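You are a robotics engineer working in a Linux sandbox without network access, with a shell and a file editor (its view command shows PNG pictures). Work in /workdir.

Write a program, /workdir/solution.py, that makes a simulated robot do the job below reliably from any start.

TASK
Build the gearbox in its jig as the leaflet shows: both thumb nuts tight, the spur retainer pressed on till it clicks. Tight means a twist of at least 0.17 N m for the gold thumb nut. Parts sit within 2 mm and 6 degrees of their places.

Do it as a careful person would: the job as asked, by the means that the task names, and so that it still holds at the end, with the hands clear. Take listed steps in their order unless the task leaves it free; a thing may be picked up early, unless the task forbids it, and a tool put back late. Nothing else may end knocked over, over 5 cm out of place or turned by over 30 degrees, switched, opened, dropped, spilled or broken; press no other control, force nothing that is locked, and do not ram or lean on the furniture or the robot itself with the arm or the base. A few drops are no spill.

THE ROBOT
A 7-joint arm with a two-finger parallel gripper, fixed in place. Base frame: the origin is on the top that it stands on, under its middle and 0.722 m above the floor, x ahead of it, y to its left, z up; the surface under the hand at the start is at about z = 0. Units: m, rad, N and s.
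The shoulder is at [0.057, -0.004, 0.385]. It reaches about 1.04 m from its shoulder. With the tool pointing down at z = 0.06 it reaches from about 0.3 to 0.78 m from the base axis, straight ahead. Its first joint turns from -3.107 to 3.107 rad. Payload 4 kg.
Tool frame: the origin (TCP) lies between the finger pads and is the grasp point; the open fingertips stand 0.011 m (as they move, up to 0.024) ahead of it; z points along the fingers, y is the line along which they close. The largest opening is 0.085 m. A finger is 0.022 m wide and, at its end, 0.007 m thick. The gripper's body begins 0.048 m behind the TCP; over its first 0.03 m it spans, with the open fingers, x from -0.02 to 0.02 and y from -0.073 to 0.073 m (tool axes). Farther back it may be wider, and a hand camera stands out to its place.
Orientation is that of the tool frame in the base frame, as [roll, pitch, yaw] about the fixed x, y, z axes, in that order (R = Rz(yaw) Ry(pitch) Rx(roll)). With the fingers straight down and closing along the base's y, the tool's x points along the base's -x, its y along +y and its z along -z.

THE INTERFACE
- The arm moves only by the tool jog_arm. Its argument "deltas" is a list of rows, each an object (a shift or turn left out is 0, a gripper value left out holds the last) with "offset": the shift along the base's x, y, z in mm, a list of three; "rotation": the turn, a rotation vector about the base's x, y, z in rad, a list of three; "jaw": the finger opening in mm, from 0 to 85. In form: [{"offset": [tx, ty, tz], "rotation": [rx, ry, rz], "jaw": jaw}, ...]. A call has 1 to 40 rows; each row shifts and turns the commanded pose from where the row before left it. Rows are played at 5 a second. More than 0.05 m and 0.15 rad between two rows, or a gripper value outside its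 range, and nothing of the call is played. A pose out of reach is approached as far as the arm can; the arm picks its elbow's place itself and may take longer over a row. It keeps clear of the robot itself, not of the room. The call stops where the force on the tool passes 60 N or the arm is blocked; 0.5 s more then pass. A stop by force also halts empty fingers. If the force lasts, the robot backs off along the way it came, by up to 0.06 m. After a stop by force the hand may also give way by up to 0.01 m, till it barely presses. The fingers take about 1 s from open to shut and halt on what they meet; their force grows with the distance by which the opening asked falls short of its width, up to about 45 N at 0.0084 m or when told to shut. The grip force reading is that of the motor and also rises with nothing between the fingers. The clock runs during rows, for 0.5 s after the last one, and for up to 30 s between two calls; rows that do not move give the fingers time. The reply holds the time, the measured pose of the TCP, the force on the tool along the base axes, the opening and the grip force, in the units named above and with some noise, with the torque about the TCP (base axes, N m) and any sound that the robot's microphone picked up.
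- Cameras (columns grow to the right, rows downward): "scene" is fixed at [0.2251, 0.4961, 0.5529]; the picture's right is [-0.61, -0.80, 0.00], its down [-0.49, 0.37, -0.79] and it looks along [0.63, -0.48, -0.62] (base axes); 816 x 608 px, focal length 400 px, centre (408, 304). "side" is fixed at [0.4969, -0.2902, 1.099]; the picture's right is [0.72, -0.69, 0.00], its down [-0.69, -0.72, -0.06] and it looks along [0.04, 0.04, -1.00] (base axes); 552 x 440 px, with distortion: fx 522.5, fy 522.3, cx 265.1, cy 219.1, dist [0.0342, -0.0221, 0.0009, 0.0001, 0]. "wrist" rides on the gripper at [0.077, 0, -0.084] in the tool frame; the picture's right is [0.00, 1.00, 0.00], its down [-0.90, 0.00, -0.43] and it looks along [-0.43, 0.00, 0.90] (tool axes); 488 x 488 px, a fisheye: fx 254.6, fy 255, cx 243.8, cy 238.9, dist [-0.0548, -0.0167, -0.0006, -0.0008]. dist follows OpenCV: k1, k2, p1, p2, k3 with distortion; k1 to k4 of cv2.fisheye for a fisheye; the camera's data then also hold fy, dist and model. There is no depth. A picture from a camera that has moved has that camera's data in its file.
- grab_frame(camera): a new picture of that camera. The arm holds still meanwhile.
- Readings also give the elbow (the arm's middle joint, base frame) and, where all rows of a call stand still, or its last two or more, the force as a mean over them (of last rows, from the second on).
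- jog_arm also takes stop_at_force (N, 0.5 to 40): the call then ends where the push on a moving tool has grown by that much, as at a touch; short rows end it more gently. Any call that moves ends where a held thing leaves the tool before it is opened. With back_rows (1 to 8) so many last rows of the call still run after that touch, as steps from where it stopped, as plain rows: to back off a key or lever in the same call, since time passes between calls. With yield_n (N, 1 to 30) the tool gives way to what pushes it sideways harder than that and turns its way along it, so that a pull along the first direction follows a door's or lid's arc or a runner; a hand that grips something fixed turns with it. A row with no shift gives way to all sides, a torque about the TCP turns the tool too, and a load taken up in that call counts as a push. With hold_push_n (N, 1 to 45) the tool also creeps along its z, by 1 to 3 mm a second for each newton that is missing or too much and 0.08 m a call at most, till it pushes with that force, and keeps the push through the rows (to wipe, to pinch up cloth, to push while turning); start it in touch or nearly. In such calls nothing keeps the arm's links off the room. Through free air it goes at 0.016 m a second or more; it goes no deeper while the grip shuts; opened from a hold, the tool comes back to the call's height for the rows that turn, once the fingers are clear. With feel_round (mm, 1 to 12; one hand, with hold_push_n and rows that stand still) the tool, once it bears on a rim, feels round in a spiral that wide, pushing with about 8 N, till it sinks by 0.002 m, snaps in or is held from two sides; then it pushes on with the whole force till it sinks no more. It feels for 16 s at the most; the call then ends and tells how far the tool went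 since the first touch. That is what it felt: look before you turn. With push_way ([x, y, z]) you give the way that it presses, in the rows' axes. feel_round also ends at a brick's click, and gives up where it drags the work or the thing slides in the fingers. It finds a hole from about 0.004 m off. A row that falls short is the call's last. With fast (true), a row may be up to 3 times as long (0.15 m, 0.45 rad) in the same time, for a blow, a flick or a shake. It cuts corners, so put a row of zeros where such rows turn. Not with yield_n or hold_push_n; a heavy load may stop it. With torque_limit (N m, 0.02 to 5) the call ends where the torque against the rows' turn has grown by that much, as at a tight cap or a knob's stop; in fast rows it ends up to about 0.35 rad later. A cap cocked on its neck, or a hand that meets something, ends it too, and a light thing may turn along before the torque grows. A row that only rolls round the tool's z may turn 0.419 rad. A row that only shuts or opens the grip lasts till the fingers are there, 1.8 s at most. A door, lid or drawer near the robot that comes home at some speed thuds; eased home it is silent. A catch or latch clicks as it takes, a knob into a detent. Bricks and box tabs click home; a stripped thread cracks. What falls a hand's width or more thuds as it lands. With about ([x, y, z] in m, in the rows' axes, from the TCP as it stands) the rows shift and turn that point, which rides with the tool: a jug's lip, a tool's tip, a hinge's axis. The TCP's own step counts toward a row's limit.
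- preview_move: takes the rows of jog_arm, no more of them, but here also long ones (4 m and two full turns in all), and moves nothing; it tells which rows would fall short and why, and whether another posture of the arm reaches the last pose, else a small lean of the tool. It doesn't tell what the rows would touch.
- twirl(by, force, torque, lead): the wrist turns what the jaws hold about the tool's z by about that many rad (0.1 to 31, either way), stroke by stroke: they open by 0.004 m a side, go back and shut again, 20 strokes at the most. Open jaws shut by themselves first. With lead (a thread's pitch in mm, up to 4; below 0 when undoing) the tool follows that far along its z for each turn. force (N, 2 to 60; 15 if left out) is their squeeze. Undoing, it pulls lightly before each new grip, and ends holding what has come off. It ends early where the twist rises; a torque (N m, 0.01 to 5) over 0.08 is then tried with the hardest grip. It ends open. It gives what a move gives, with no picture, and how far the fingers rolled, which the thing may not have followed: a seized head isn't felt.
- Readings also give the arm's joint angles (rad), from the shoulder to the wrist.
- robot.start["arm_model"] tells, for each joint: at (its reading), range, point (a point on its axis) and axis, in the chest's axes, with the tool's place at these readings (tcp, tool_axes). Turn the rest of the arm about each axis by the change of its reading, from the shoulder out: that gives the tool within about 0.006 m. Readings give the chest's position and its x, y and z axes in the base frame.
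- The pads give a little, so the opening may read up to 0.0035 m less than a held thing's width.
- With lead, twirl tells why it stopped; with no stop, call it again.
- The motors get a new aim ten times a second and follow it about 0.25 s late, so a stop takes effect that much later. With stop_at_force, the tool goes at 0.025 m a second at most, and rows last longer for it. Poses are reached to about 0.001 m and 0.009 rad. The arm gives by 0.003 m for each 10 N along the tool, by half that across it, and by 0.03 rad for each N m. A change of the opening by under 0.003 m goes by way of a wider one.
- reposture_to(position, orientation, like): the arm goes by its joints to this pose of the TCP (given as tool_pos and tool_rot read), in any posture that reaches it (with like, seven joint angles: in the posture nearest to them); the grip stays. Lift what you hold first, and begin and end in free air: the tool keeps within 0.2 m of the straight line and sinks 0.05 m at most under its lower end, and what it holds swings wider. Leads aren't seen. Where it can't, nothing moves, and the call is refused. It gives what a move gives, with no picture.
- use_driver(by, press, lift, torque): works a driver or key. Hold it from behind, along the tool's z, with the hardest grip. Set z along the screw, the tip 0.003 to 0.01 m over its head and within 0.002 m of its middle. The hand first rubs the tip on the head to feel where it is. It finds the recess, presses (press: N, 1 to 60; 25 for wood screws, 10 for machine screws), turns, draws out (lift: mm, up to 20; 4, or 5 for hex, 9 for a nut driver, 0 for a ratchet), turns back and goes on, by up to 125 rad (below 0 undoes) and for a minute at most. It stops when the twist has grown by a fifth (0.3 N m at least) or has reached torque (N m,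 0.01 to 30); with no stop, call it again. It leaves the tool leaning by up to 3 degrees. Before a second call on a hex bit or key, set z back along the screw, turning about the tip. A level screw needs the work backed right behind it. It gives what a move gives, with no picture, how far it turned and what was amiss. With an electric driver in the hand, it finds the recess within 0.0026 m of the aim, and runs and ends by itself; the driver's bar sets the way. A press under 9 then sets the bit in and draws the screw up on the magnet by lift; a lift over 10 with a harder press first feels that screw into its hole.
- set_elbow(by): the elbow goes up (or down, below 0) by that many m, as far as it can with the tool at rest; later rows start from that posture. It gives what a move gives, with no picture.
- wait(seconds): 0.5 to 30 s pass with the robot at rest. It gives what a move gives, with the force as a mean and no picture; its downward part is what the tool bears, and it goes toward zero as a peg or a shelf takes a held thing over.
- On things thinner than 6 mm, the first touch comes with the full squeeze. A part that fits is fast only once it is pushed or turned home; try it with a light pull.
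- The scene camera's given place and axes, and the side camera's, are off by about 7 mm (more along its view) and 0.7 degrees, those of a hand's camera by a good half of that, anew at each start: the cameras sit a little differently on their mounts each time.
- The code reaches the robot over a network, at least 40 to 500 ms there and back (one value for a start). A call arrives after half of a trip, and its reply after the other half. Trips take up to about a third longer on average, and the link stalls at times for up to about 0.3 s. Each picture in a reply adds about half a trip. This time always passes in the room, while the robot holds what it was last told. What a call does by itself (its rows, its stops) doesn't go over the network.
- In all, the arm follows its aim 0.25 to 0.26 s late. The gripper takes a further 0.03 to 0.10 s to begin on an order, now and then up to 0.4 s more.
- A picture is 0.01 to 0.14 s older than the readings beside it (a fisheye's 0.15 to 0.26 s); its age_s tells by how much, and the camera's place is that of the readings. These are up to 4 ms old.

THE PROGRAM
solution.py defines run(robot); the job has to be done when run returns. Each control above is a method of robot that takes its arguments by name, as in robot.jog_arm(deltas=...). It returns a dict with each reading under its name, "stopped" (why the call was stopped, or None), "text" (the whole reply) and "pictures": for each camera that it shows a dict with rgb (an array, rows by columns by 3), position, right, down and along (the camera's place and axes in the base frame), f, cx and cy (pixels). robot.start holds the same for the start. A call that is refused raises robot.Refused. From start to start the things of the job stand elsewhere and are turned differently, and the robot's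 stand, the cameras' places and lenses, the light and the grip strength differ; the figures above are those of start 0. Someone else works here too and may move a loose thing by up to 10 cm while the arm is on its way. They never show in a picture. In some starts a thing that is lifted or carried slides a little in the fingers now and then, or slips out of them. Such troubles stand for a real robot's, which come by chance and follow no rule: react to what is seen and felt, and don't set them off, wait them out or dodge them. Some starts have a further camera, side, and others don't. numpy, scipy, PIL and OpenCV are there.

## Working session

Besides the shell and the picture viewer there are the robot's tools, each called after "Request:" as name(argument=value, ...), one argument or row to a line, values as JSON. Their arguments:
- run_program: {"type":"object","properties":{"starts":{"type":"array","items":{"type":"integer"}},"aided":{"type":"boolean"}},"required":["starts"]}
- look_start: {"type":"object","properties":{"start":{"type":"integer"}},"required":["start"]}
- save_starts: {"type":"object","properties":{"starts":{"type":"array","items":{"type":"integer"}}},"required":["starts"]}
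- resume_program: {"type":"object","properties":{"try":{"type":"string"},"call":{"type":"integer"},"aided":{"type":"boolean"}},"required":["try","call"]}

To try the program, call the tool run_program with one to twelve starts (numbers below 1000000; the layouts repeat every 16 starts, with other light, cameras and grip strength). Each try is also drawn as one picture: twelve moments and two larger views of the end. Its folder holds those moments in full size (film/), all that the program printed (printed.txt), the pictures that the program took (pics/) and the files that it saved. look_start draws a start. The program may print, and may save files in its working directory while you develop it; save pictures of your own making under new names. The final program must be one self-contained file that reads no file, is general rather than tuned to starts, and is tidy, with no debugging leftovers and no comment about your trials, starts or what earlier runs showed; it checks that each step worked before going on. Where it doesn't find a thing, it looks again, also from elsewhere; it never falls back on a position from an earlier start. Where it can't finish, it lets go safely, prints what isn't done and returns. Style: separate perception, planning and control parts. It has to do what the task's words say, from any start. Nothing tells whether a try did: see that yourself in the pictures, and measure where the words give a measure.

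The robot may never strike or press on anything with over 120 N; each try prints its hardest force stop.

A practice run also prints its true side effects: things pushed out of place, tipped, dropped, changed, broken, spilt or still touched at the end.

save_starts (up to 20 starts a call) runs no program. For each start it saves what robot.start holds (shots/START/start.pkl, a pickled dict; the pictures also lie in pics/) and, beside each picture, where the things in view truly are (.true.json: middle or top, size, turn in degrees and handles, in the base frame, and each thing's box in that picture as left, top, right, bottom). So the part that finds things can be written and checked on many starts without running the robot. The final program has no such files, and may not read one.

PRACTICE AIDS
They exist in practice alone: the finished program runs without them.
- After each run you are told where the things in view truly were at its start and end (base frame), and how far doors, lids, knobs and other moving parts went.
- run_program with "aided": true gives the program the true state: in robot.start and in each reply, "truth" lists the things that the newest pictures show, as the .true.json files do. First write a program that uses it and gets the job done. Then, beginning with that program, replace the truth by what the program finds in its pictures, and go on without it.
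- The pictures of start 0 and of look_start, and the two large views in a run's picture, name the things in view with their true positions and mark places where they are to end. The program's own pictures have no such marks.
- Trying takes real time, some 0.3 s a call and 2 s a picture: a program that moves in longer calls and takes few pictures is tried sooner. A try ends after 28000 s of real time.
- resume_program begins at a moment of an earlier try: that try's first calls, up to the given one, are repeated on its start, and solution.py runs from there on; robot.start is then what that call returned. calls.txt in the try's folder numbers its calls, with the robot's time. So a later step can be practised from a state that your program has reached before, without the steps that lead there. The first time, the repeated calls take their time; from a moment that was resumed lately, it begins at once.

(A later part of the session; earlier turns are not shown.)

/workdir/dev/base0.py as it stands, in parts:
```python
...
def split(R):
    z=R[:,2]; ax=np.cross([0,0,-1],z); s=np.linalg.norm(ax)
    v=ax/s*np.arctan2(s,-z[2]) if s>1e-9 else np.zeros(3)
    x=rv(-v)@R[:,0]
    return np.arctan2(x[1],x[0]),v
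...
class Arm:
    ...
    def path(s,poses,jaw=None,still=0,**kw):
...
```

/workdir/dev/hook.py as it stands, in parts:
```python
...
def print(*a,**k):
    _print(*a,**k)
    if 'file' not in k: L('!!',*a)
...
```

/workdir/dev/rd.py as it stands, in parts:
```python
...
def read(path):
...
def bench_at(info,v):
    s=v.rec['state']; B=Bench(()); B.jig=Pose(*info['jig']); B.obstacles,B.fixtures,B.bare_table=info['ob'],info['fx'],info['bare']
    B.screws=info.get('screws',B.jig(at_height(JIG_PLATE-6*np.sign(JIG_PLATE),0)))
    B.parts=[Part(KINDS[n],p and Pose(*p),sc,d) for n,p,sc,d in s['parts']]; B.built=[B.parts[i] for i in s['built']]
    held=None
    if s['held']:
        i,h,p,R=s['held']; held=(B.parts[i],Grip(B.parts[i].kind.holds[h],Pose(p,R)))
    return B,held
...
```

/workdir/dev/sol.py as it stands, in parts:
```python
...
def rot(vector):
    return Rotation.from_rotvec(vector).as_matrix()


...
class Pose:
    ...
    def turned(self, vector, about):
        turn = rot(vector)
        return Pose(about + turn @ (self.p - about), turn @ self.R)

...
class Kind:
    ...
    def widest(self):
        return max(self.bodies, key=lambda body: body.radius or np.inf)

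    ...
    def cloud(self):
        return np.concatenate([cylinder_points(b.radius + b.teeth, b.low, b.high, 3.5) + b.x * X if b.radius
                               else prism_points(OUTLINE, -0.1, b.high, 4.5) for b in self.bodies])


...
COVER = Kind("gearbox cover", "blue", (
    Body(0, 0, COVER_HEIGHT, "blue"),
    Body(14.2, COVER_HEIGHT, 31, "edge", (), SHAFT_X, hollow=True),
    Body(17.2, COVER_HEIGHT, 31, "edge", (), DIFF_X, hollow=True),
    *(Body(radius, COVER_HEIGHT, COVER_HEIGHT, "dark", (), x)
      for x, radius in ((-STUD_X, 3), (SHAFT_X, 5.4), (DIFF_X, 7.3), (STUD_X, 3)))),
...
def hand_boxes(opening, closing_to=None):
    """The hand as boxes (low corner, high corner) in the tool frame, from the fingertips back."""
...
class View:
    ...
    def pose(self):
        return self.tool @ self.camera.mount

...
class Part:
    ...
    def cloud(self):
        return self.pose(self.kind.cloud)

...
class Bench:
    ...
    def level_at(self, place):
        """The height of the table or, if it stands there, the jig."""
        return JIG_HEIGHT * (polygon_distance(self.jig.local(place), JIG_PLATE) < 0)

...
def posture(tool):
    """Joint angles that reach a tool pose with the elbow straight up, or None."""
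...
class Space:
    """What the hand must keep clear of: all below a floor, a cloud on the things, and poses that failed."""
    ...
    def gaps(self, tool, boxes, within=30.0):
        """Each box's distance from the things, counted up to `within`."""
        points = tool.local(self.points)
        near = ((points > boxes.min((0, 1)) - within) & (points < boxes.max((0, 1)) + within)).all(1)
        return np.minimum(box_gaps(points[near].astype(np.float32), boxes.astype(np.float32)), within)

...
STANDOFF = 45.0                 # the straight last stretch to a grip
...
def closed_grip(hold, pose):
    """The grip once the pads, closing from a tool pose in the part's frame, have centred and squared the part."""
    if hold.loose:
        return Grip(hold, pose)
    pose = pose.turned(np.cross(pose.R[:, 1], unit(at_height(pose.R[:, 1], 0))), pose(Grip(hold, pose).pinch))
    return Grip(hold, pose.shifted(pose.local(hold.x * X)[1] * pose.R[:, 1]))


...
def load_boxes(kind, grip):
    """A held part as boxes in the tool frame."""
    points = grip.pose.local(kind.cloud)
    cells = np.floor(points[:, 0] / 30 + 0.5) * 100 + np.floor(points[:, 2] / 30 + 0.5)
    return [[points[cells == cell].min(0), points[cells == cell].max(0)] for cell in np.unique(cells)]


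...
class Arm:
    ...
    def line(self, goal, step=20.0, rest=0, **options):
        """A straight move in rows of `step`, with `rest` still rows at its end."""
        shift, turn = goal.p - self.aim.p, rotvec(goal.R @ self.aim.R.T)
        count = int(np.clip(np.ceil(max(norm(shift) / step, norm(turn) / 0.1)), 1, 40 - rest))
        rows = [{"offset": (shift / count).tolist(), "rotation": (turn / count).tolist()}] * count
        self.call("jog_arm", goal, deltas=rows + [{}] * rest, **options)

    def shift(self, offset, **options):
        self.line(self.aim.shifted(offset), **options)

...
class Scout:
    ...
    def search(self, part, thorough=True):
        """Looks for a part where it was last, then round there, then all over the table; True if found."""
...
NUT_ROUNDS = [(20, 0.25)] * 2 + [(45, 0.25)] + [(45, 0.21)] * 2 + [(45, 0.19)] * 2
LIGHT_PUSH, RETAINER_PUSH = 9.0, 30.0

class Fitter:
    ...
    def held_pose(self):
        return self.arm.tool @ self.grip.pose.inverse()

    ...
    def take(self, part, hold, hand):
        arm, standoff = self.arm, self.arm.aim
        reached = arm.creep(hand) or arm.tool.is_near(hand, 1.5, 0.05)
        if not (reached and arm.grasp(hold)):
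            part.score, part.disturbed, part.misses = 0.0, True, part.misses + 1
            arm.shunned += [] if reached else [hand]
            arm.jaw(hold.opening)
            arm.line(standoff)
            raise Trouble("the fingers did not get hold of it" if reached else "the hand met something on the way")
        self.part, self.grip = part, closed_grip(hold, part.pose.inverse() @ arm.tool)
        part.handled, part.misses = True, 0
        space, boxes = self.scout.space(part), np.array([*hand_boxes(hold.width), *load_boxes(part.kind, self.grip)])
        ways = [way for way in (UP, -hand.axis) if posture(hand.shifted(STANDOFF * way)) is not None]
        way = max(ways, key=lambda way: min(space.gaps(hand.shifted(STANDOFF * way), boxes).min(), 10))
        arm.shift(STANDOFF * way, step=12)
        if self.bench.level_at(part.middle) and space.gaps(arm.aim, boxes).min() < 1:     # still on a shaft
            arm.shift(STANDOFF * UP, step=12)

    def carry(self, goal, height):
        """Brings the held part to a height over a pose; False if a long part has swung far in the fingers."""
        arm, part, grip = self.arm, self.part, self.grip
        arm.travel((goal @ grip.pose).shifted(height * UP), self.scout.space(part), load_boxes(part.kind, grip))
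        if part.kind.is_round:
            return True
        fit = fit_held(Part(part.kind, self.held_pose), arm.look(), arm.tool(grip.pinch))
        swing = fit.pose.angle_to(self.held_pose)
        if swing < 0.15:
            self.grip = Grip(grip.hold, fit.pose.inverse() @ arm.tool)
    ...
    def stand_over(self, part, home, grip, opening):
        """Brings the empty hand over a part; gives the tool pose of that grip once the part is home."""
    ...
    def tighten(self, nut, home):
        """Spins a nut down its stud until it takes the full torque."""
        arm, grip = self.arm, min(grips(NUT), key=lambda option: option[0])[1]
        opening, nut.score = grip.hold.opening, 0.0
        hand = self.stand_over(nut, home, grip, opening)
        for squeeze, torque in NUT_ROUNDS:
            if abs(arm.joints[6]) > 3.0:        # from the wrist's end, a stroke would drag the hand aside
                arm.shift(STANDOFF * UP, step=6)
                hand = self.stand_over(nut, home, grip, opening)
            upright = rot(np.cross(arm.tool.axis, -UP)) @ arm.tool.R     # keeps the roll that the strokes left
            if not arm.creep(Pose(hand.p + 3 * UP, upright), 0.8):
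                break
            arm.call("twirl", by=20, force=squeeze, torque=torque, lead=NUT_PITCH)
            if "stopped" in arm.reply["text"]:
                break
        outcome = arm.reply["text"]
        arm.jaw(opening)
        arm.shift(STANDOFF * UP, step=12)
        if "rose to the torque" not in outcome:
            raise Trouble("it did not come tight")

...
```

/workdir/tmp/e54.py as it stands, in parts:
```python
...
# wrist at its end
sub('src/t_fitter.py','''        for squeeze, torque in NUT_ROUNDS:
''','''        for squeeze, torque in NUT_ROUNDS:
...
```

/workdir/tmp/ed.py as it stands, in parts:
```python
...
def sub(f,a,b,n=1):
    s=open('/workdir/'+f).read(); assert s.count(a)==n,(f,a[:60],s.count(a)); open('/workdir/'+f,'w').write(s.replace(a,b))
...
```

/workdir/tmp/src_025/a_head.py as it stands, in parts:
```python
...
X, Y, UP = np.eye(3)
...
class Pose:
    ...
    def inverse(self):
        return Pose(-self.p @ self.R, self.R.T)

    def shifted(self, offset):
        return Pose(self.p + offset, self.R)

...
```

```bash
cd /workdir && grep -h ">> twirl" runs/025_*/log.txt runs/023_*/log.txt | sed -e 's/.*fingers rolled: //; s/ F \[[^]]*\]//; s/stopped: the twist at the wrist //; s/\] the twist.*/]/' | awk '{print}' | python -c "
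import sys,re
R=[]
for l in sys.stdin:
    m=re.search(r'q7 (\S+)->(\S+) moved \[(.*?)\]',l); mv=[float(x) for x in m[3].split()]
    R.append((float(m[1]),float(m[2]),mv,l.split(' q7')[0]))
for r in sorted(R):
    if abs(r[0])>2.8 or abs(r[1])>2.95 or (r[2][0]**2+r[2][1]**2)>4: print(r)
print(len(R))
"; cat src/n_grasp.py
```

```text
(-3.06, 0.06, [-12.9, -8.9, -5.8], '0.0 / strokes: 0')
(-3.04, 0.02, [-9.9, 17.3, -1.8], '0.0 / strokes: 0 / stopped: the grip shut on nothing')
(-3.01, -0.41, [0.2, 0.4, -0.2], '0.908 / strokes: 2 / rose to the torque asked for')
(-2.95, -2.81, [-0.6, 0.9, -2.4], '15.533 / strokes: 6')
(-2.95, -2.81, [0.7, 0.5, -1.8], '15.533 / strokes: 6')
(-2.94, -2.95, [-0.3, 0.5, -1.6], '15.708 / strokes: 6')
(-2.94, -2.94, [0.0, -1.3, -1.7], '15.708 / strokes: 6')
(-2.94, -0.85, [0.2, 1.5, -1.1], '7.418 / strokes: 5 / rose to the torque asked for')
(-2.94, -0.83, [-0.4, -0.2, -0.7], '7.4 / strokes: 5 / rose to the torque asked for')
(-2.92, -2.75, [1.0, -1.6, -2.2], '15.533 / strokes: 6')
(-2.9, -2.87, [-2.2, 0.2, -1.7], '15.708 / strokes: 6')
(-2.9, -0.76, [0.5, -0.1, 0.5], '0.384 / strokes: 2 / rose to the torque asked for')
(-2.9, -0.38, [0.3, 0.5, -0.8], '8.5 / strokes: 7')
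(-2.89, -2.89, [-0.1, -0.5, -2.4], '15.708 / strokes: 6')
(-2.88, -2.85, [-0.4, -0.2, -2.5], '15.708 / strokes: 6')
(-2.88, -0.55, [-1.0, -0.8, -1.2], '7.418 / strokes: 5 / rose to the torque asked for')
(-2.87, -3.06, [0.9, 1.5, 0.2], '10.472 / strokes: 6')
(-2.87, -2.89, [1.0, -2.5, -0.1], '12.566 / strokes: 5')
(-2.87, -2.86, [-0.4, -0.1, -1.1], '15.708 / strokes: 6')
(-2.87, -2.83, [0.2, 1.2, -2.4], '15.708 / strokes: 6')
(-2.85, -2.8, [-0.4, -0.6, -2.6], '15.708 / strokes: 6')
(-2.85, -2.69, [0.2, 1.0, -2.4], '15.533 / strokes: 6')
(-2.85, -0.37, [-0.6, 0.1, -1.0], '7.4 / strokes: 5 / rose to the torque asked for')
(-2.84, -2.81, [-0.4, -0.1, -2.1], '15.708 / strokes: 6')
(-2.84, -2.8, [0.1, 0.5, -2.1], '15.708 / strokes: 6')
(-2.84, -1.03, [1.1, 1.0, -0.4], '7.854 / strokes: 5 / rose to the torque asked for')
(-2.83, -2.84, [-0.2, 1.6, -1.6], '15.708 / strokes: 6')
(-2.83, -2.81, [0.2, 0.5, -0.7], '15.708 / strokes: 6')
(-2.83, -1.18, [1.1, 0.8, -1.0], '5.166 / strokes: 4 / rose to the torque asked for')
(-2.83, -0.52, [2.3, -0.4, -0.8], '7.418 / strokes: 5 / rose to the torque asked for')
(-2.83, -0.24, [0.9, 0.9, -1.7], '6.946 / strokes: 5 / rose to the torque asked for')
(-2.82, -2.78, [-1.1, -0.6, -2.2], '15.708 / strokes: 6')
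(-2.82, -0.46, [0.0, 0.6, -1.0], '7.4 / strokes: 5 / rose to the torque asked for')
(-2.81, -3.01, [-0.9, 1.3, -1.3], '12.566 / strokes: 6')
(-2.81, -2.81, [0.1, 1.9, -1.9], '15.708 / strokes: 6')
(-2.81, -2.81, [0.4, 0.4, -2.0], '15.708 / strokes: 6')
(-2.81, -1.51, [-0.4, -0.4, -1.1], '5.637 / strokes: 4 / rose to the torque asked for')
(-2.81, -0.95, [0.3, 0.4, -0.2], '7.889 / strokes: 5 / rose to the torque asked for')
(-2.8, -3.06, [5.9, -0.1, -0.5], '7.33 / strokes: 6')
(-2.77, 0.29, [-1.9, -2.0, -1.4], '6.964 / strokes: 5 / rose to the torque asked for')
(-2.76, -1.02, [-1.1, -1.8, -2.0], '10.629 / strokes: 8')
(-2.76, -0.76, [-2.6, 2.2, -1.9], '5.306 / strokes: 6 / rose to the torque asked for')
(-2.73, -2.73, [-2.3, 0.9, -2.2], '15.708 / strokes: 6')
(-2.72, -0.1, [-2.5, 0.2, -1.1], '6.301 / strokes: 5 / rose to the torque asked for')
(-2.1, -2.69, [-3.0, 2.1, -1.1], '16.406 / strokes: 6')
(-1.39, -2.96, [0.5, -0.9, -1.6], '14.835 / strokes: 6')
(-0.68, -2.69, [-0.6, -2.5, -2.8], '15.708 / strokes: 6')
(0.36, -2.69, [-1.8, -1.0, -2.7], '15.882 / strokes: 6')
(0.53, -2.72, [-2.4, 0.8, -2.8], '16.232 / strokes: 6')
124
# ======================================================================================
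# Planning: grips and places
# ======================================================================================

STANDOFF = 45.0                 # the straight last stretch to a grip
SEATED = 1.5                    # how far over its place a part may be felt to stop
ON_END = Pose().turned(-np.pi / 3 * Y, OUTLINE.min() * X)      # let go like this, a long part tips down upright


@dataclass(frozen=True, eq=False)
class Grip:
    hold: Hold
    pose: Pose                  # of the tool in the part's frame

    @property
    def lean(self):
        return np.pi - self.pose.tilt

    @property
    def pinch(self):
        """The middle between the fingertips, in the tool frame."""
        return (tip_reach(self.hold.width) - 4) * UP


def closed_grip(hold, pose):
    """The grip once the pads, closing from a tool pose in the part's frame, have centred and squared the part."""
    if hold.loose:
        return Grip(hold, pose)
    pose = pose.turned(np.cross(pose.R[:, 1], unit(at_height(pose.R[:, 1], 0))), pose(Grip(hold, pose).pinch))
    return Grip(hold, pose.shifted(pose.local(hold.x * X)[1] * pose.R[:, 1]))


def contact_length(grip):
    """How much of the hold's line lies on a finger's pad."""
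    hold = grip.hold
    x, _, z = grip.pose.local(np.arange(hold.low, hold.high, 0.25)[:, None] * UP + hold.x * X).T
    return 0.25 * np.sum((abs(x) < PAD_HALF_WIDTH) & (abs(z - tip_reach(hold.width) + 18) < 18))


@lru_cache
def grips(kind):
    """All ways to take hold of a kind of part, as (cost, grip)."""
    found = []
    leans = np.radians([45, 55, 65, *(np.r_[-140:141:10] if kind.is_round else np.r_[-60:61:10, -120, -115, 180])])
    for hold_rank, hold in enumerate(kind.holds):
        boxes = hand_boxes(hold.opening, hold.width + 4)
        for (rank, tip), lean, offset, side in itertools.product(enumerate(hold.tips), leans, (0, -5, 5, -9, 9),
                                                                 spokes(hold.sides)):
            height = tip + PAD_HALF_WIDTH * abs(np.sin(lean)) + offset * np.sin(lean) + 2 * np.cos(lean)
            anchor = np.array([hold.x, 0, height if abs(lean) < 1.3 else (hold.low + hold.high) / 2])
            axes = attitude(bearing_of(side), lean)
            grip = Grip(hold, Pose(anchor - axes @ [offset, 0, tip_reach(hold.width) - 2], axes))
            contact = contact_length(grip)
            if contact >= 3.5 and box_gaps(grip.pose.local(kind.cloud), boxes).min() > 0.3:
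                found.append((1.5 * hold_rank + 0.6 * rank + 2.5 * abs(lean) + 0.08 * abs(offset)
                              + 0.4 * max(hold.firm - contact, 0) + abs(side[1]), grip))
    return found


def pinches(part):
    """Ways to pinch a part just as it lies, only to get it out of a tight spot, as (cost, grip)."""
    found, cloud = [], part.cloud
    tips = sorted({cloud[:, 2].min() + 1.5, max(part.middle[2] - 4, cloud[:, 2].min() + 1.5)})
    for way, lean, offset, tip in itertools.product(spokes(24), (0, -0.3, 0.3, -0.6, 0.6), (0, -7, 7), tips):
        tool = Pose(part.middle, attitude(bearing_of(part.pose.axis) + bearing_of(way), lean))
        tool = tool.shifted(offset * tool.R[:, 0])
        depth = (tool.p[2] - PAD_HALF_WIDTH * abs(np.sin(lean)) - tip) / np.cos(lean)
        x, y, z = tool.local(cloud).T
        if depth > 1.5 and (between := y[(abs(x) < PAD_HALF_WIDTH) & (z < depth)]).size:
            hold = Hold(np.ptp(between).round(), loose=True)
            tool = Pose(tool([0, between.min() + hold.width / 2, depth - tip_reach(hold.width)]), tool.R)
            if hold.opening < 75 and box_gaps(tool.local(cloud), hand_boxes(hold.opening)).min() > 1.5:
                found.append((hold.width / 10 + 2.5 * abs(lean) + 0.08 * abs(offset),
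                              Grip(hold, part.pose.inverse() @ tool)))
    return found


def spins(pose, count=36):
    """A pose turned about its own axis, beginning in the plane of its tilt or, if level, of the arm."""
    sideways = unit(np.cross(UP, pose.axis if 0.05 < pose.tilt < 3.09 else pose.p - SHOULDER))
    ahead = unit(np.cross(sideways, pose.axis))
    axes = np.c_[ahead, np.cross(pose.axis, ahead), pose.axis]
    return [Pose(pose.p, axes @ rot(bearing_of(way) * UP)) for way in spokes(count)]


def overturned(kind):
    return Pose(kind.height * UP, rot(np.pi * X))


def equals(kind, pose, count=36):
    """The poses in which a part takes up the same room."""
    return spins(pose, count) if kind.is_round else [pose]


def grip_penalty(space, tool, hold, way_out):
    """How tight it is for the hand to grip or let go at a pose, and to come and go along `way_out`."""
    boxes = hand_boxes(hold.opening, hold.width)
    if (lowest(tool, boxes) < HAND_CLEARANCES - 0.8).any():
        return np.inf
    penalty = max(space.effort(tool), space.effort(tool.shifted(STANDOFF * way_out))) + 8 * ramp(tool.tilt, 2.15, 1.6)
    for out in (0, 0.4 * STANDOFF, STANDOFF):
        if penalty < np.inf:
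            spare = space.gaps(tool.shifted(out * way_out), boxes, 20.0) - HAND_CLEARANCES
            penalty += ramp(spare.min(), 12, 0) ** 2 if spare.min() >= 0 else np.inf
    return penalty


def plan_handhold(space, poses, grip, tool, taking):
    """Of a part's possible poses, the easiest for taking or leaving it with a grip, as (cost, pose)."""
    def penalty(pose):
        hand = pose @ grip.pose
        return grip_penalty(space, hand if taking else hand.shifted(2.5 * UP), grip.hold, -hand.axis if taking else UP)

    return cheapest([(0.25 * tool.angle_to(pose @ grip.pose), pose) for pose in poses], penalty)


@dataclass(frozen=True)
class Transfer:
    part: Part
    grip: Grip
    source: Pose                # of the part
    goal: Pose
    building: bool = False      # the goal is in the gearbox


def plan_transfer(space, part, options, goals, tool):
    """The best way to take a part with one of the grips so that it can be left in one of the goal poses, or None."""
    sources, transfers = equals(part.kind, part.pose), {}
    if part.kind.reversible and part.pose.tilt > 1:
        sources += spins(part.pose @ overturned(part.kind))

    def penalty(grip):
        taking, source = plan_handhold(space, [part.pose] if grip.hold.loose else sources, grip, tool, True)
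        if source is None:
            return np.inf
        leaving, goal = plan_handhold(space, goals, grip, source @ grip.pose, False)
        transfers[grip] = Transfer(part, grip, source, goal)
        return 0.4 * (taking + leaving)

    return transfers.get(cheapest(options, penalty)[1]) if goals else None


def free_spots(bench, part, yaw=0.0, count=2):
    """Places on the bare table, within easy reach, where a part can be set down at a yaw."""
    spots, rim = bench.bare_table, Pose(R=rot(yaw * UP))(part.kind.widest.rim[0][::3])
    things = at_height(joined([bench.cloud(part), ROBOT_STAND]), 0)
    room = distances(spots[:, None] + np.r_[rim, rim / 3], np.unique(things.round(), axis=0)).min(1, initial=np.inf)
    cost = (4 * ramp(room, 70, 10) + 3 * ramp(abs(norm(spots - at_height(SHOULDER, 0)) - 450), 80, 200)
            + norm(spots - part.middle) / 500 + np.where(room > 8, 0, np.inf))
    found = []
    while len(found) < count and cost.min(initial=np.inf) < np.inf:
        found.append(spots[cost.argmin()])
        cost[norm(spots - found[-1]) < 80] = np.inf
    return found


def resting_places(bench, space, part):
    """Sets of poses for setting a part down: upright, then ever more tipped but so that it can be righted."""
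    kind, fallen = part.kind, part.pose.tilt > 1
    if kind.is_round:
        spots = free_spots(bench, part, count=5 if fallen else 2)
        places = [(spot, bearing_of(spot - SHOULDER) + bearing_of(way)) for spot in spots for way in spokes(4)]
        handy = [pose for spot in spots for pose in spins(Pose(spot), 12)]
    else:
        places = [(spot, yaw) for yaw in map(bearing_of, spokes(12)) for spot in free_spots(bench, part, yaw)]
        handy = [level_pose(*spot, yaw) @ (ON_END if fallen else Pose()) for spot, yaw in places]
    yield handy
    for tilt in sorted(tilt for tilt in kind.rests if fallen and tilt < part.pose.tilt + 0.3):
        lying = [resting(kind, spot, bearing, tilt) for spot, bearing in places]
        rightable = (other.pose for other in lying if plan_transfer(space, other, grips(kind), handy, other.pose))
        poses = [pose for found in itertools.islice(rightable, 8) for pose in equals(kind, found, 12)]
        yield poses
        handy = handy + poses


def plan_move(bench, space_without, part, place, tool):
    """The next transfer for a part: into its place, else to where it is handier, else of a neighbour in its way."""
    if part.pose.tilt < 0.05:
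        firm = [option for option in grips(part.kind) if suits_building(part.kind, option[1])]
        if transfer := plan_transfer(space_without(part), part, firm, equals(part.kind, place), tool):
            return replace(transfer, building=True)
    neighbours = [other for other in bench.neighbours(part, part.middle) if other not in bench.built]
    for thing in [part] + sorted(neighbours, key=lambda other: distances(part.middle, other.cloud)):
        space = space_without(thing)
        for goals in resting_places(bench, space, thing):
            if transfer := plan_transfer(space, thing, grips(thing.kind), goals, tool):
                return transfer
        if transfer := plan_transfer(space, thing, pinches(thing), goals, tool):
            return transfer
    return None


def load_boxes(kind, grip):
    """A held part as boxes in the tool frame."""
    points = grip.pose.local(kind.cloud)
    cells = np.floor(points[:, 0] / 30 + 0.5) * 100 + np.floor(points[:, 2] / 30 + 0.5)
    return [[points[cells == cell].min(0), points[cells == cell].max(0)] for cell in np.unique(cells)]


def suits_building(kind, grip):
    """Whether a grip is upright and firm enough to put the part into its place with it."""
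    return grip.lean <= (0.01 if kind is NUT else 0.72) and contact_length(grip) > grip.hold.firm - 9


def pressing_grip(kind, home, cloud):
    """Where to press on a part that is home, and how, with the fingers astride whatever stands out of it."""
    middle = kind.holds[0].x * X
    top = Pose(home(at_height(middle, kind.cloud[norm((kind.cloud - middle)[:, :2]) < 16, 2].max())))
    standing_out = norm((cloud[cloud[:, 2] > top.p[2] - 1.5] - top.p)[:, :2])
    opening = 2 * standing_out[standing_out < 7].max(initial=-2.5) + 5
    return top, Grip(Hold(opening), Pose(tip_reach(opening) * UP, attitude(0)))


def is_in_place(part, place, proud):
    """Whether a part stands on its station, no higher than it may before it is fastened."""
    *aside, over = part.pose.p - place.p
    skew = part.pose.tilt if part.kind.is_round else part.pose.angle_to(place)
    return skew < 0.1 and norm(aside) < 3 and -2 < over < proud + SEATED
```

```bash
cd /workdir && grep -n "" runs/025_start96/calls.txt | awk '$2>1090 && $2<1445' | cut -d: -f2 | tr '\n' ';'; grep -n "def posture" -A42 src/m_plan.py
```

```text
456 1090.3 s reposture_to;457 1092.9 s jog_arm;458 1094.5 s jog_arm;459 1095.9 s jog_arm;460 1097.2 s jog_arm;461 1157.3 s twirl;462 1158.7 s jog_arm;463 1230.6 s twirl;464 1232.0 s jog_arm;465 1233.3 s jog_arm;466 1294.2 s twirl;467 1296.7 s jog_arm;468 1299.7 s jog_arm;469 1301.1 s jog_arm;470 1302.5 s jog_arm;471 1303.8 s jog_arm;472 1305.2 s jog_arm;473 1322.2 s twirl;474 1324.2 s jog_arm;475 1325.9 s jog_arm;476 1330.8 s reposture_to;477 1332.2 s wait;478 1332.6 s grab_frame;479 1334.3 s reposture_to;480 1339.9 s reposture_to;481 1341.2 s wait;482 1341.6 s grab_frame;483 1345.0 s wait;484 1345.6 s grab_frame;485 1349.5 s reposture_to;486 1351.0 s wait;487 1351.3 s grab_frame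;488 1353.8 s reposture_to;489 1356.7 s reposture_to;490 1359.3 s jog_arm;491 1360.6 s jog_arm;492 1361.9 s jog_arm;493 1422.7 s twirl;494 1424.5 s jog_arm;495 1426.4 s jog_arm;496 1428.6 s jog_arm;497 1430.1 s jog_arm;498 1431.4 s jog_arm;499 1432.8 s jog_arm;500 1436.0 s jog_arm;501 1438.9 s jog_arm;502 1440.6 s jog_arm;503 1442.0 s wait;504 1442.4 s grab_frame;6:def posture(tool):
7-    """Joint angles that reach a tool pose with the elbow straight up, or None."""
8-    wrist = tool.p - HAND * tool.axis - SHOULDER
9-    span = norm(wrist)
10-    bend = (span ** 2 - UPPER_ARM ** 2 - FOREARM ** 2) / (2 * UPPER_ARM * FOREARM)
11-    if not np.cos(2.49) < bend < np.cos(0.14):
12-        return None
13-    base, elbow = bearing_of(wrist), np.arccos(bend)
14-    shoulder = np.arccos(wrist[2] / span) - np.arctan2(FOREARM * np.sin(elbow), UPPER_ARM + FOREARM * bend)
15-    rest = rot(-(shoulder + elbow) * Y) @ rot(-base * UP) @ tool.R
16-    swing = np.arctan(rest[1, 2] / (rest[0, 2] + 1e-12)) if abs(rest[1, 2]) > 0.02 else 0.0
17-    rest = rot(-swing * UP) @ rest
18-    pitch = np.arctan2(rest[0, 2], rest[2, 2])
19-    roll = wrap(np.pi - bearing_of((rot(-pitch * Y) @ rest)[:, 0]))
20-    joints = np.array([base, shoulder, 0, elbow, -swing, pitch, roll])
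21-    return joints if abs(base) < 2.3 and abs(shoulder) < 2.1 and abs(pitch) < 1.9 and abs(roll) < 2.85 else None
22-
23-
24-def strain(joints):
25-    """How awkward a posture is: near a joint's end, stretched, or with the wrist swung sideways."""
26-    if abs(joints[4]) > 0.7 and joints[5] < -0.15:      # it would have to flip over to come upright
27-        return np.inf
28-    return (ramp(abs(joints[6]), 2.2, 2.85) + ramp(joints[3], 0.55, 0.1) + ramp(joints[3], 2.38, 2.5)
29-            + ramp(abs(joints[4]), 0.5, 1.3) * (1 + 2 * ramp(abs(joints[5]), 0.6, 0.2)))
30-
31-
32-class Linkage:
33-    """Forward kinematics from the robot's own arm model."""
34-
35-    def __init__(self, start):
36-        model, chest = start["arm_model"], np.array(start["chest position"])
37-        self.at, self.axes = np.array(model["at"]), np.array(model["axis"])
38-        self.points = (np.array(model["point"]) + chest) * 1000
39-        self.tool = Pose((np.array(model["tcp"]) + chest) * 1000, np.array(model["tool_axes"]).T)
40-
41-    def place(self, joints):
42-        """The tool's pose and the elbow's position."""
43-        moved = Pose()
44-        for index, (turn, point) in enumerate(zip(rot(self.axes * (joints - self.at)[:, None]), self.points)):
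45-            moved = moved @ Pose(point - turn @ point, turn)
46-            if index == 3:
47-                elbow = moved(point)
48-        return moved @ self.tool, elbow
```

```bash
cd /workdir && for d in 018_start70 018_start67 014_start14 014_start7; do echo == $d; awk '/===== 7 /{f=1} /===== 8 /{f=0} f' runs/$d/log.txt | grep -v through | cut -c1-200 | head -32; done
```

```text
== 018_start70
 969.0 ===== 7 gearbox cover call 474 cpu 319
 969.0  plan  direct True w 59 lean 10 tip 2.0 q [-1.1  0.9  0.   2.3 -0.   0.1 -0.1]
 981.4   refit #93 confirm True gearbox cover s0.61 at [ 184.2 -263.4   15.5] tilt 0 ERR [ 0.2 -0.4 -0.5] ttilt 0 dyaw -0.2
 991.1   grasp True 59 False 58.9 42.2 F [ 0.1 -0.2  0.5]
 993.7   SLID jog_arm t 996.6 [  68.9 -122.6   91.6] tilt 180 open 71.2
 996.6 !! FORCED DROP gearbox cover at [-26.5   2.6  91.1]
 996.6 !! gearbox cover: forced
1011.2  inspect #95 gearbox cover False guess [ 190.5 -363.8   13.5] 0.00 | gearbox cover s0.07 at [ 189.1 -355.    27.5] tilt 0 ERR [-140.9  119.    11.5] ttilt 180 dyaw 31.1
1031.6  inspect #99 gearbox cover True guess [ 333.6 -476.3   13.5] 0.30 | gearbox cover s0.41 at [ 331.1 -474.6   17.7] tilt 3 ERR [ 1.1 -0.6  1.7] ttilt 180 dyaw 0.6
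1031.6  plan  direct False w 59 lean 0 tip 2.0 q [-1.   1.   0.   1.6 -0.1  0.5 -0.7]
1039.6   refit #100 confirm True gearbox cover s0.44 at [ 330.6 -475.1   17.7] tilt 3 ERR [ 0.6 -1.1  1.7] ttilt 180 dyaw 0.5
1051.3   grasp True 59 False 59.0 42.0 F [-0.  -0.1  0.1]
1052.7   SLID reposture_to t 1055.1 [0.3 0.2 1.6] tilt 179 open 59.0
1056.2   held #101 swing 2 s0.17  [0.5 0.5 2.6] ttilt 179 dyaw 0.2
1063.9   touch [ 0.7  0.3 11. ] F [-0.4 -0.4 -1.7]
1073.4  inspect #103 gearbox cover True guess [ 275.6 -274.5   13.5] 0.00 | gearbox cover s0.41 at [ 275.2 -274.3   18.1] tilt 3 ERR [ 0.2 -0.3  2.1] ttilt 180 dyaw -0.0
1073.4  plan  direct False w 59 lean 0 tip 2.0 q [-0.8  0.9  0.   2.3 -0.  -0.1 -1.3]
1079.3   refit #104 confirm True gearbox cover s0.47 at [ 275.3 -274.4   18.1] tilt 3 ERR [ 0.3 -0.4  2.1] ttilt 180 dyaw -0.1
1088.5   grasp True 59 False 59.1 42.0 F [0.1 0.  0.1]
1088.5   SLID jog_arm t 1090.0 [ 0.2 -0.1  2.2] tilt 177 open 59.1
1092.1   held #105 swing 0 s0.38  [-0.1 -0.3  1.7] ttilt 180 dyaw -0.0
1099.0   touch [-0.2  0.2  9.9] F [ 0.2  0.8 -1.3]
1108.4  inspect #107 gearbox cover True guess [ 274.8 -274.4   13.5] 0.00 | gearbox cover s0.41 at [ 275.6 -274.6   17.9] tilt 3 ERR [ 0.6 -0.6  1.9] ttilt 180 dyaw -0.3
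1108.4  plan  direct False w 59 lean 0 tip 2.0 q [-0.8  0.9  0.   2.3 -0.  -0.1 -1.3]
1115.4   refit #108 confirm True gearbox cover s0.45 at [ 275.7 -274.3   17.9] tilt 3 ERR [ 0.7 -0.3  1.9] ttilt 180 dyaw -0.4
1125.5   grasp True 59 False 58.7 42.5 F [-0.2  0.1  0.2]
1125.5   SLID jog_arm t 1126.9 [ 0.8 -0.1  1.6] tilt 178 open 58.7
1129.0   held #109 swing 0 s0.41  [0.1 0.3 1.7] ttilt 179 dyaw 0.0
1136.2   touch [-0.9 -0.3  9.3] F [-1.3  0.6  0.8]
1145.0  inspect #111 gearbox cover True guess [ 274.1 -275.    13.5] 0.00 | gearbox cover s0.41 at [ 274.5 -275.6   18. ] tilt 4 ERR [ 0.5 -0.6  2. ] ttilt 180 dyaw -0.0
1145.0  plan  direct False w 59 lean 0 tip 2.0 q [-0.9  0.9  0.   2.3  0.3 -0.1 -1.5]
1153.0   refit #112 confirm True gearbox cover s0.47 at [ 274.7 -275.7   18. ] tilt 4 ERR [ 0.7 -0.7  2. ] ttilt 180 dyaw -0.0
== 018_start67
 557.1 ===== 7 gearbox cover call 340 cpu 118
 557.1  plan  direct True w 59 lean 0 tip 2.0 q [-1.   0.9  0.   2.3 -0.  -0.  -2. ]
 567.3   refit #58 confirm True gearbox cover s0.55 at [ 259.3 -263.4   15.5] tilt 0 ERR [-0.7 -0.4 -0.5] ttilt 0 dyaw -0.1
 575.7   grasp True 59 False 58.6 22.5 F [-0.1  0.   0.2]
 577.2   SLID reposture_to t 578.9 [10.6  0.1 38.6] tilt 69 open 58.6
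 578.9   SLID reposture_to t 584.4 [-12.6  -1.8 -13.7] tilt 38 open 58.6
 585.5   held #59 swing 26 s0.13  [-1.8 -1.2  9.3] ttilt 38 dyaw 5.0
 585.5 !! gearbox cover: it has swung in the fingers
 590.5   SLID reposture_to t 591.9 [ -4.3  -2.3 -13.1] tilt 16 open 58.5
 593.0   held #60 swing 18 s0.22  [-5.  -3.9  1.8] ttilt 16 dyaw 8.0
 593.0   SLID jog_arm t 600.4 [ 1.7 -1.1 -9.9] tilt 0 open 58.5
 600.4   touch [ 0.7  0.3 10.4] F [ 0.8 -0.3 -0.3]
 612.0  inspect #62 gearbox cover True guess [ 259.9 -262.5   13.5] 0.00 | gearbox cover s0.58 at [ 265.2 -258.4   13.9] tilt 2 ERR [ 1.2 -0.4 -2.1] ttilt 0 dyaw -0.3
 612.0  plan  direct True w 59 lean 0 tip 5.0 q [-1.   0.9  0.   2.2 -0.8  0.   0.1]
 621.1   refit #63 confirm True gearbox cover s0.51 at [ 265.2 -257.7   13.9] tilt 2 ERR [ 1.2  0.3 -2.1] ttilt 0 dyaw 0.3
 630.1   grasp True 59 False 58.6 21.0 F [-0.2  0.   0.2]
 630.1   SLID jog_arm t 631.6 [ 0.7 -0.5 -2.1] tilt 1 open 58.6
 637.6   held #64 swing 0 s0.32  [-0.7  1.2 -2. ] ttilt 1 dyaw 0.7
 650.9   touch [ 0.1  0.1 41.7] F [ 0.5 -0.2 -0.3]
 650.9   >> jog_arm the tool went since the first touch: [-0.0004, 0.0003, -0.0417] / stopped in row 10: it sank and bears again, or is held from two sides F [0.2, 1.5, 0.5]
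 650.9   SLID jog_arm t 655.2 [ 0.5  0.5 -2.4] tilt 0 open 58.6
 655.2   press 9.0 {'feel_round': 3} [ 243.9 -572.    42.2] F [0.3 1.3 0.6] open 58.6
 657.3   touch [ 0.1 -0.1  0.5] F [ 0.1  0.3 -2.1]
 667.5   gearbox #66 True 2 s0.50 play [ 1.7 -0.4]  ERR [ 0.7 -0.6 -0.5] ttilt 0 dyaw -0.1
 667.5   refit #66 check_seated True gearbox cover s0.47 at [ 244.6 -542.5   36.5] tilt 0 ERR [ 0.6 -0.5 -0.5] ttilt 0 dyaw -0.1
== 014_start14
 499.1 ===== 7 gearbox cover call 321 cpu 72
 505.5   refit #54 measure_hosts True gearbox case s0.33 at [ 591.1 -175.    37.5] tilt 0 ERR [ 1.1 -1.  -0.5] ttilt 0 dyaw 0.7
 505.5  plan direct True w 59 lean 0 tip 5.0 q [ 0.2  0.9  0.   1.9 -0.   0.3 -0.1]
 513.2   refit #55 confirm True gearbox cover s0.64 at [510.   78.3  15.5] tilt 0 ERR [ 0.   0.3 -0.5] ttilt 0 dyaw 0.4
 521.2   creep True [-0.2  0.7 -0.9] F [-0.4  0.  -0.5]
 522.6   grasp True 59 58.7 25.5 F [ 0.1 -0.   0.2]
 534.9   held #56 d [-0.8  0.   0. ] s0.41  [ 0.7 -0.6  0.3] ttilt 0 dyaw 0.1 | prior  [0.1 0.  0.3] ttilt 0 dyaw 0.6
 544.9   touch [ 0.  -0.4 44.1] F [-0.2 -0.1 -1.3]
 544.9   >> jog_arm the tool went since the first touch: [0.0011, 0.0024, -0.0009] / stopped in row 10: it sank and bears again, or is held from two sides F [-0.7, -0.9, 0.8]
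 544.9   SLID jog_arm t 564.0 [ 0.4 -1.6  0. ] tilt 2 open 58.7
 564.0   press 12 {'feel_round': 3} [ 614.1 -194.5   63.6] F [-0.9 -1.3  5.8] open 58.7
 566.4   touch [ 0.2 -0.1 22.5] F [-1.3 -1.3  1. ]
 566.4   >> jog_arm the tool went since the first touch: [0.0001, -0.0017, -0.0015] / stopped in row 10: it sank and bears again, or is held from two sides F [-1.0, 0.8, 0.7]
 566.4   SLID jog_arm t 582.4 [-0.   1.7 -1.3] tilt 3 open 58.7
 582.4   press 12 {'feel_round': 3} [ 614.1 -196.6   62. ] F [-0.7  0.3  6.5] open 58.7
 584.6   touch [ 0.5  0.  20.8] F [-0.4  0.5 -0.2]
 584.6   >> jog_arm the tool went since the first touch: [-0.0029, -0.0005, -0.0008] / stopped in row 10: it sank and bears again, or is held from two sides F [-0.2, 0.0, 0.7]
 594.9   press 12 {'feel_round': 3} [ 611.4 -196.7   61.1] F [-1.4  1.1  6.3] open 58.7
 597.1   touch [ 0.4  0.3 20. ] F [-0.2  0.4  0.7]
 597.1   SLID jog_arm t 600.5 [ 1.2  0.4 12.8] tilt 26 open 58.7
 600.5 !! gearbox cover: it did not go into its place
 603.4   SLID reposture_to t 604.7 [-1.  -1.2 -9.7] tilt 6 open 58.7
 605.8   held #57 d [ 0.7  0.  -0. ] s0.30  [ 0.1 -1.2  1.5] ttilt 6 dyaw -1.2 | prior  [ 0.2 -1.9  1.5] ttilt 6 dyaw -1.1
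 605.8   SLID jog_arm t 607.7 [-0.1  0.  -2.1] tilt 3 open 58.7
 607.7   touch [-0.5  1.6 35.3] F [ 0.1 -0.2 -2.2]
 641.4  inspect #60 gearbox cover False guess [ 374.8 -112.4   13.5] 0.00 | gearbox cover s0.16 at [ 371.9 -104.3   15.5] tilt 0 ERR [ -2.1   7.7 -27.5] ttilt 3 dyaw -1.3
 672.2  inspect #64 gearbox cover False guess [508.3  78.9  13.5] 0.50 | gearbox cover s0.01 at [517.7  81.3  15.5] tilt 0 ERR [143.7 193.3 -27.5] ttilt 3 dyaw -102.9
 804.8 !! Stopped because the gearbox cover was not found. Not built in: gearbox cover, gold thumb nut, gold thumb nut, large blue bearing, small red bearing, slipper plate, yellow spur gear, spur ret
 811.5 end cpu 97
== 014_start7
 409.6 ===== 7 gearbox cover call 279 cpu 60
 413.6   refit #51 measure_hosts True gearbox case s0.35 at [440.2 298.6  37.5] tilt 0 ERR [-1.8  2.6 -0.5] ttilt 0 dyaw -2.7
 413.6  plan direct True w 59 lean 0 tip 15.0 q [ 1.1  1.   0.   1.6 -0.   0.5 -1.1]
 427.2   refit #52 confirm True gearbox cover s0.60 at [248.6 465.6  15.5] tilt 0 ERR [ 0.6 -0.4 -0.5] ttilt 0 dyaw -0.3
 436.4   grasp True 59 59.0 32.9 F [-0.1  0.3  0.2]
 441.9   held #53 d [-0. -0. -0.] s0.37  [ 0.3  0.3 -0.3] ttilt 0 dyaw -1.1 | prior  [ 0.3  0.3 -0.3] ttilt 0 dyaw -0.5
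 448.6   SLID jog_arm t 453.0 [-0.6  0.6 -2.8] tilt 5 open 59.0
 453.0   touch [ 1.4 -0.  35.8] F [ 3.4  0.1 -1.4]
 453.0   >> jog_arm the tool went since the first touch: [0.0017, 0.0003, -0.0004] / stopped in row 10: it sank and bears again, or is held from two sides F [-0.6, 0.2, 1.0]
 461.3   press 12 {'feel_round': 3} [475.3 298.3  86.4] F [ 0.8 -1.5  6.5] open 59.0
 463.6   touch [ 0.5  0.1 34.9] F [-1.5 -0.4  0.2]
 463.6   SLID jog_arm t 466.4 [ 0.9 -0.8  7.4] tilt 7 open 59.0
 466.4 !! gearbox cover: it did not go into its place
 469.1   SLID reposture_to t 470.1 [ 1.3 -0.1  3.8] tilt 15 open 59.0
 471.2   held #54 d [-1.3  0.   0. ] s0.18  [-3.6 -0.5  8.6] ttilt 15 dyaw -0.1 | prior  [-2.4 -0.3  8.6] ttilt 15 dyaw -0.4
 471.2   SLID jog_arm t 472.6 [-0.5  0.6 -1.9] tilt 12 open 59.0
 472.6   touch [ 0.1 -0.1 42.1] F [ 1.  -0.8 -1.1]
 485.7  inspect #56 gearbox cover False guess [428.9  55.1  13.5] 0.00 | gearbox cover s0.09 at [438.6  57.5  15.5] tilt 0 ERR [ 2.6 27.5 -8.5] ttilt 90 dyaw -10.6
 509.6  inspect #60 gearbox cover False guess [ 183.2 -201.    13.5] 0.14 | gearbox cover s0.04 at [ 173.1 -205.7   15.5] tilt 0 ERR [-262.9 -235.7   -8.5] ttilt 90 dyaw -107.0
 531.4  inspect #62 gearbox cover False guess [249.1 465.3  13.5] 0.47 | gearbox cover s0.01 at [248.1 475.2  15.5] tilt 0 ERR [-187.9  445.2   -8.5] ttilt 90 dyaw -12.1
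 658.5 !! Stopped because the gearbox cover was not found. Not built in: gearbox cover, gold thumb nut, gold thumb nut, large blue bearing, small red bearing, slipper plate, yellow spur gear, spur ret
 664.9 end cpu 85
```

```bash
cd /workdir && cat dev/resume.py tmp/r.py; cat > tmp/t92.py <<'E'
import sys; sys.path.insert(0,'dev')
from rd import *
info,V=read('runs/025_start105')
v=V[93]; B,_=bench_at(info,v)
c=[p for p in B.parts if p.kind is COVER][0]
hand=v.tool.shifted(STANDOFF*v.tool.axis); print(hand.p,hand.axis,c.pose.axis)
hold=COVER.holds[0]; grip=closed_grip(hold,c.pose.inverse()@hand)
space=Space(B.cloud(c),0,[]); boxes=np.array([*hand_boxes(59),*load_boxes(COVER,grip)])
for way in (UP,-hand.axis): print(way*45,space.gaps(hand.shifted(45*way),boxes).min())
print(B.level_at(c.middle))
E
python tmp/t92.py; grep -n "def level_at" -B1 -A8 src/*.py; grep -n "def turned" -A6 src/a_head.py
```

```text
# ---- resume harness: restores what was known at a picture of an earlier try ----
def map_bench(self):
    f=open('/workdir/runs/%s/shots.pkl'%RESUME[0],'rb'); R=[]
    while True:
        try: R.append(pickle.load(f))
        except Exception: break
    info=[r for r in R if 'mount' in r][-1]; cam=self.arm.camera; cam.remount(Pose(*info['mount'])); B=self.bench
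    V=[r for r in R if 'png' in r]; view=lambda r:View(cam,cv2.imdecode(r['png'],1),Pose(r['p'],r['R']),r['opening'])
    B.jig=B.gearbox=Pose(*info['jig']); B.add_fixture(B.jig,JIG_PLATE,JIG_CLOUD); B.add_fixture(B.jig@level_pose(208,129,-12,np.pi),RACK_PLATE,RACK_CLOUD); B.obstacles,B.bare_table=info['ob'],info['bare']
    H=[view(r) for r in V if r['tag'].startswith('map_heights<map_bench')]; self.pairs=list(zip(H[::2],H[1::2])); self.surveyed=[B.jig([x,y,-12]) for x,y in HIGH_SURVEY]
    B.first_views=self.overview=H[::2]+[view(r) for r in V if r['tag'].startswith('calibrate')]; self.floor=0.0
    s=V[RESUME[1]]['state']
    for part,(n,p,sc,d) in zip(B.parts,s['parts']): part.pose,part.score,part.disturbed,part.handled=p and Pose(*p),sc,d,d
    B.built=[B.parts[i] for i in s['built']]; _map(0,self)
Scout.map_bench=map_bench
_run2=run
def run(robot):
    robot.start["pictures"]=robot.grab_frame(camera="wrist")["pictures"]; _run2(robot)
RESUME=('023_start94',88); LIMIT=1500
_att=Fitter.attempt
def attempt(self,step):
    if step.kind is NUT: raise TimeoutError
    return _att(self,step)
Fitter.attempt=attempt
[298.87 229.95  75.2 ] [-0.02 -0.06 -1.  ] [ 0.01 -0.11  0.99]
[ 0.  0. 45.] 18.310158
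[ 0.73  2.85 44.9 ] 18.406437
12.0
src/g_survey.py-199-
src/g_survey.py:200:    def level_at(self, place):
src/g_survey.py-201-        """The height of the table or, if it stands there, the jig."""
src/g_survey.py-202-        return JIG_HEIGHT * (polygon_distance(self.jig.local(place), JIG_PLATE) < 0)
src/g_survey.py-203-
src/g_survey.py-204-    def levels_under(self, part, place):
src/g_survey.py-205-        """Heights at which the part may have come to rest near a place."""
src/g_survey.py-206-        cloud = self.cloud(part)
src/g_survey.py-207-        gaps = norm((cloud - place)[:, :2])
src/g_survey.py-208-        tops = [cloud[gaps < reach, 2].max(initial=0) for reach in (4, part.kind.radius)]
76:    def turned(self, vector, about):
77-        turn = rot(vector)
78-        return Pose(about + turn @ (self.p - about), turn @ self.R)
79-
80-    def angle_to(self, other):
81-        return np.arccos(np.clip(((self.R * other.R).sum() - 1) / 2, -1, 1))
82-
```

```bash
cd /workdir/tmp && cat ed.py && cat > e58.py <<'E'
from ed import *
sub('t_fitter','''        part.handled, part.misses = True, 0
        space, boxes = self.scout.space(part), np.array([*hand_boxes(hold.width), *load_boxes(part.kind, self.grip)])
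        ways = [way for way in (UP, -hand.axis) if posture(hand.shifted(STANDOFF * way)) is not None]
        way = max(ways, key=lambda way: min(space.gaps(hand.shifted(STANDOFF * way), boxes).min(), 10))
        arm.shift(STANDOFF * way, step=12)
        if self.bench.level_at(part.middle) and space.gaps(arm.aim, boxes).min() < 1:     # still on a shaft
            arm.shift(STANDOFF * UP, step=12)
''','''        part.handled, part.misses = True, 0
        self.lift(hand)

    def lift(self, hand):
        """Draws the part that was just taken at a tool pose clear of what is round it."""
        arm, part, grip = self.arm, self.part, self.grip
        space, boxes = self.scout.space(part), np.array([*hand_boxes(grip.hold.width), *load_boxes(part.kind, grip)])
        ways = [way for way in (UP, -hand.axis) if posture(hand.shifted(STANDOFF * way)) is not None]
        way = max(ways, key=lambda way: min(space.gaps(hand.shifted(STANDOFF * way), boxes).min(), 10))
        over_jig = self.bench.level_at(part.middle)
        if over_jig and part.pose.tilt < 0.2:       # levelled first, as a cocked part binds on a stud and lifts the case
            rim, way = self.held_pose(part.kind.widest.rim[0]), UP
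            arm.line(arm.aim.turned(np.cross(self.held_pose.axis, UP), rim[rim[:, 2].argmax()]), step=1.5)
        arm.shift(STANDOFF * way, step=12)
        if over_jig and space.gaps(arm.aim, boxes).min() < 1:       # still on a shaft
            arm.shift(STANDOFF * UP, step=12)
''')
sub('t_fitter','''            if abs(arm.joints[6]) > 3.0:        # from the wrist's end, a stroke would drag the hand aside
                arm.shift(STANDOFF * UP, step=6)
                hand = self.stand_over(nut, home, grip, opening)
            upright = rot(np.cross(arm.tool.axis, -UP)) @ arm.tool.R     # keeps the roll that the strokes left
''','''            unwinding = min(arm.joints[6] + STROKE_END, 0) * arm.tool.axis
            upright = rot(np.cross(arm.tool.axis, -UP)) @ rot(unwinding) @ arm.tool.R
''')
sub('t_fitter','''LIGHT_PUSH, RETAINER_PUSH''','''STROKE_END = 2.75       # strokes begun nearer to the wrist joint's end drag the hand aside
LIGHT_PUSH, RETAINER_PUSH''')
E
python e58.py; cd ..; awk 'length>120{print FILENAME": "$0}' src/*.py
```

```text
import sys
def sub(f,a,b,n=1):
    s=open('/workdir/'+f).read(); assert s.count(a)==n,(f,a[:60],s.count(a)); open('/workdir/'+f,'w').write(s.replace(a,b))
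def cut(f,a,b,new):
    s=open('/workdir/'+f).read(); assert s.count(a)==1,(f,a,s.count(a)); i=s.index(a); j=s.index(b,i) if b else len(s)
    open('/workdir/'+f,'w').write(s[:i]+new+s[j:])
Traceback (most recent call last):
  File "/workdir/tmp/e58.py", line 2, in <module>
    sub('t_fitter','''        part.handled, part.misses = True, 0
    ~~~^^^^^^^^^^^^^^^^^^^^^^^^^^^^^^^^^^^^^^^^^^^^^^^^^^^^^^^^^^
            space, boxes = self.scout.space(part), np.array([*hand_boxes(hold.width), *load_boxes(part.kind, self.grip)])
            ^^^^^^^^^^^^^^^^^^^^^^^^^^^^^^^^^^^^^^^^^^^^^^^^^^^^^^^^^^^^^^^^^^^^^^^^^^^^^^^^^^^^^^^^^^^^^^^^^^^^^^^^^^^^^
    ...<20 lines>...
                arm.shift(STANDOFF * UP, step=12)
                ^^^^^^^^^^^^^^^^^^^^^^^^^^^^^^^^^
    ''')
    ^^^^
  File "/workdir/tmp/ed.py", line 3, in sub
    s=open('/workdir/'+f).read(); assert s.count(a)==n,(f,a[:60],s.count(a)); open('/workdir/'+f,'w').write(s.replace(a,b))
      ~~~~^^^^^^^^^^^^^^^
FileNotFoundError: [Errno 2] No such file or directory: '/workdir/t_fitter'
```

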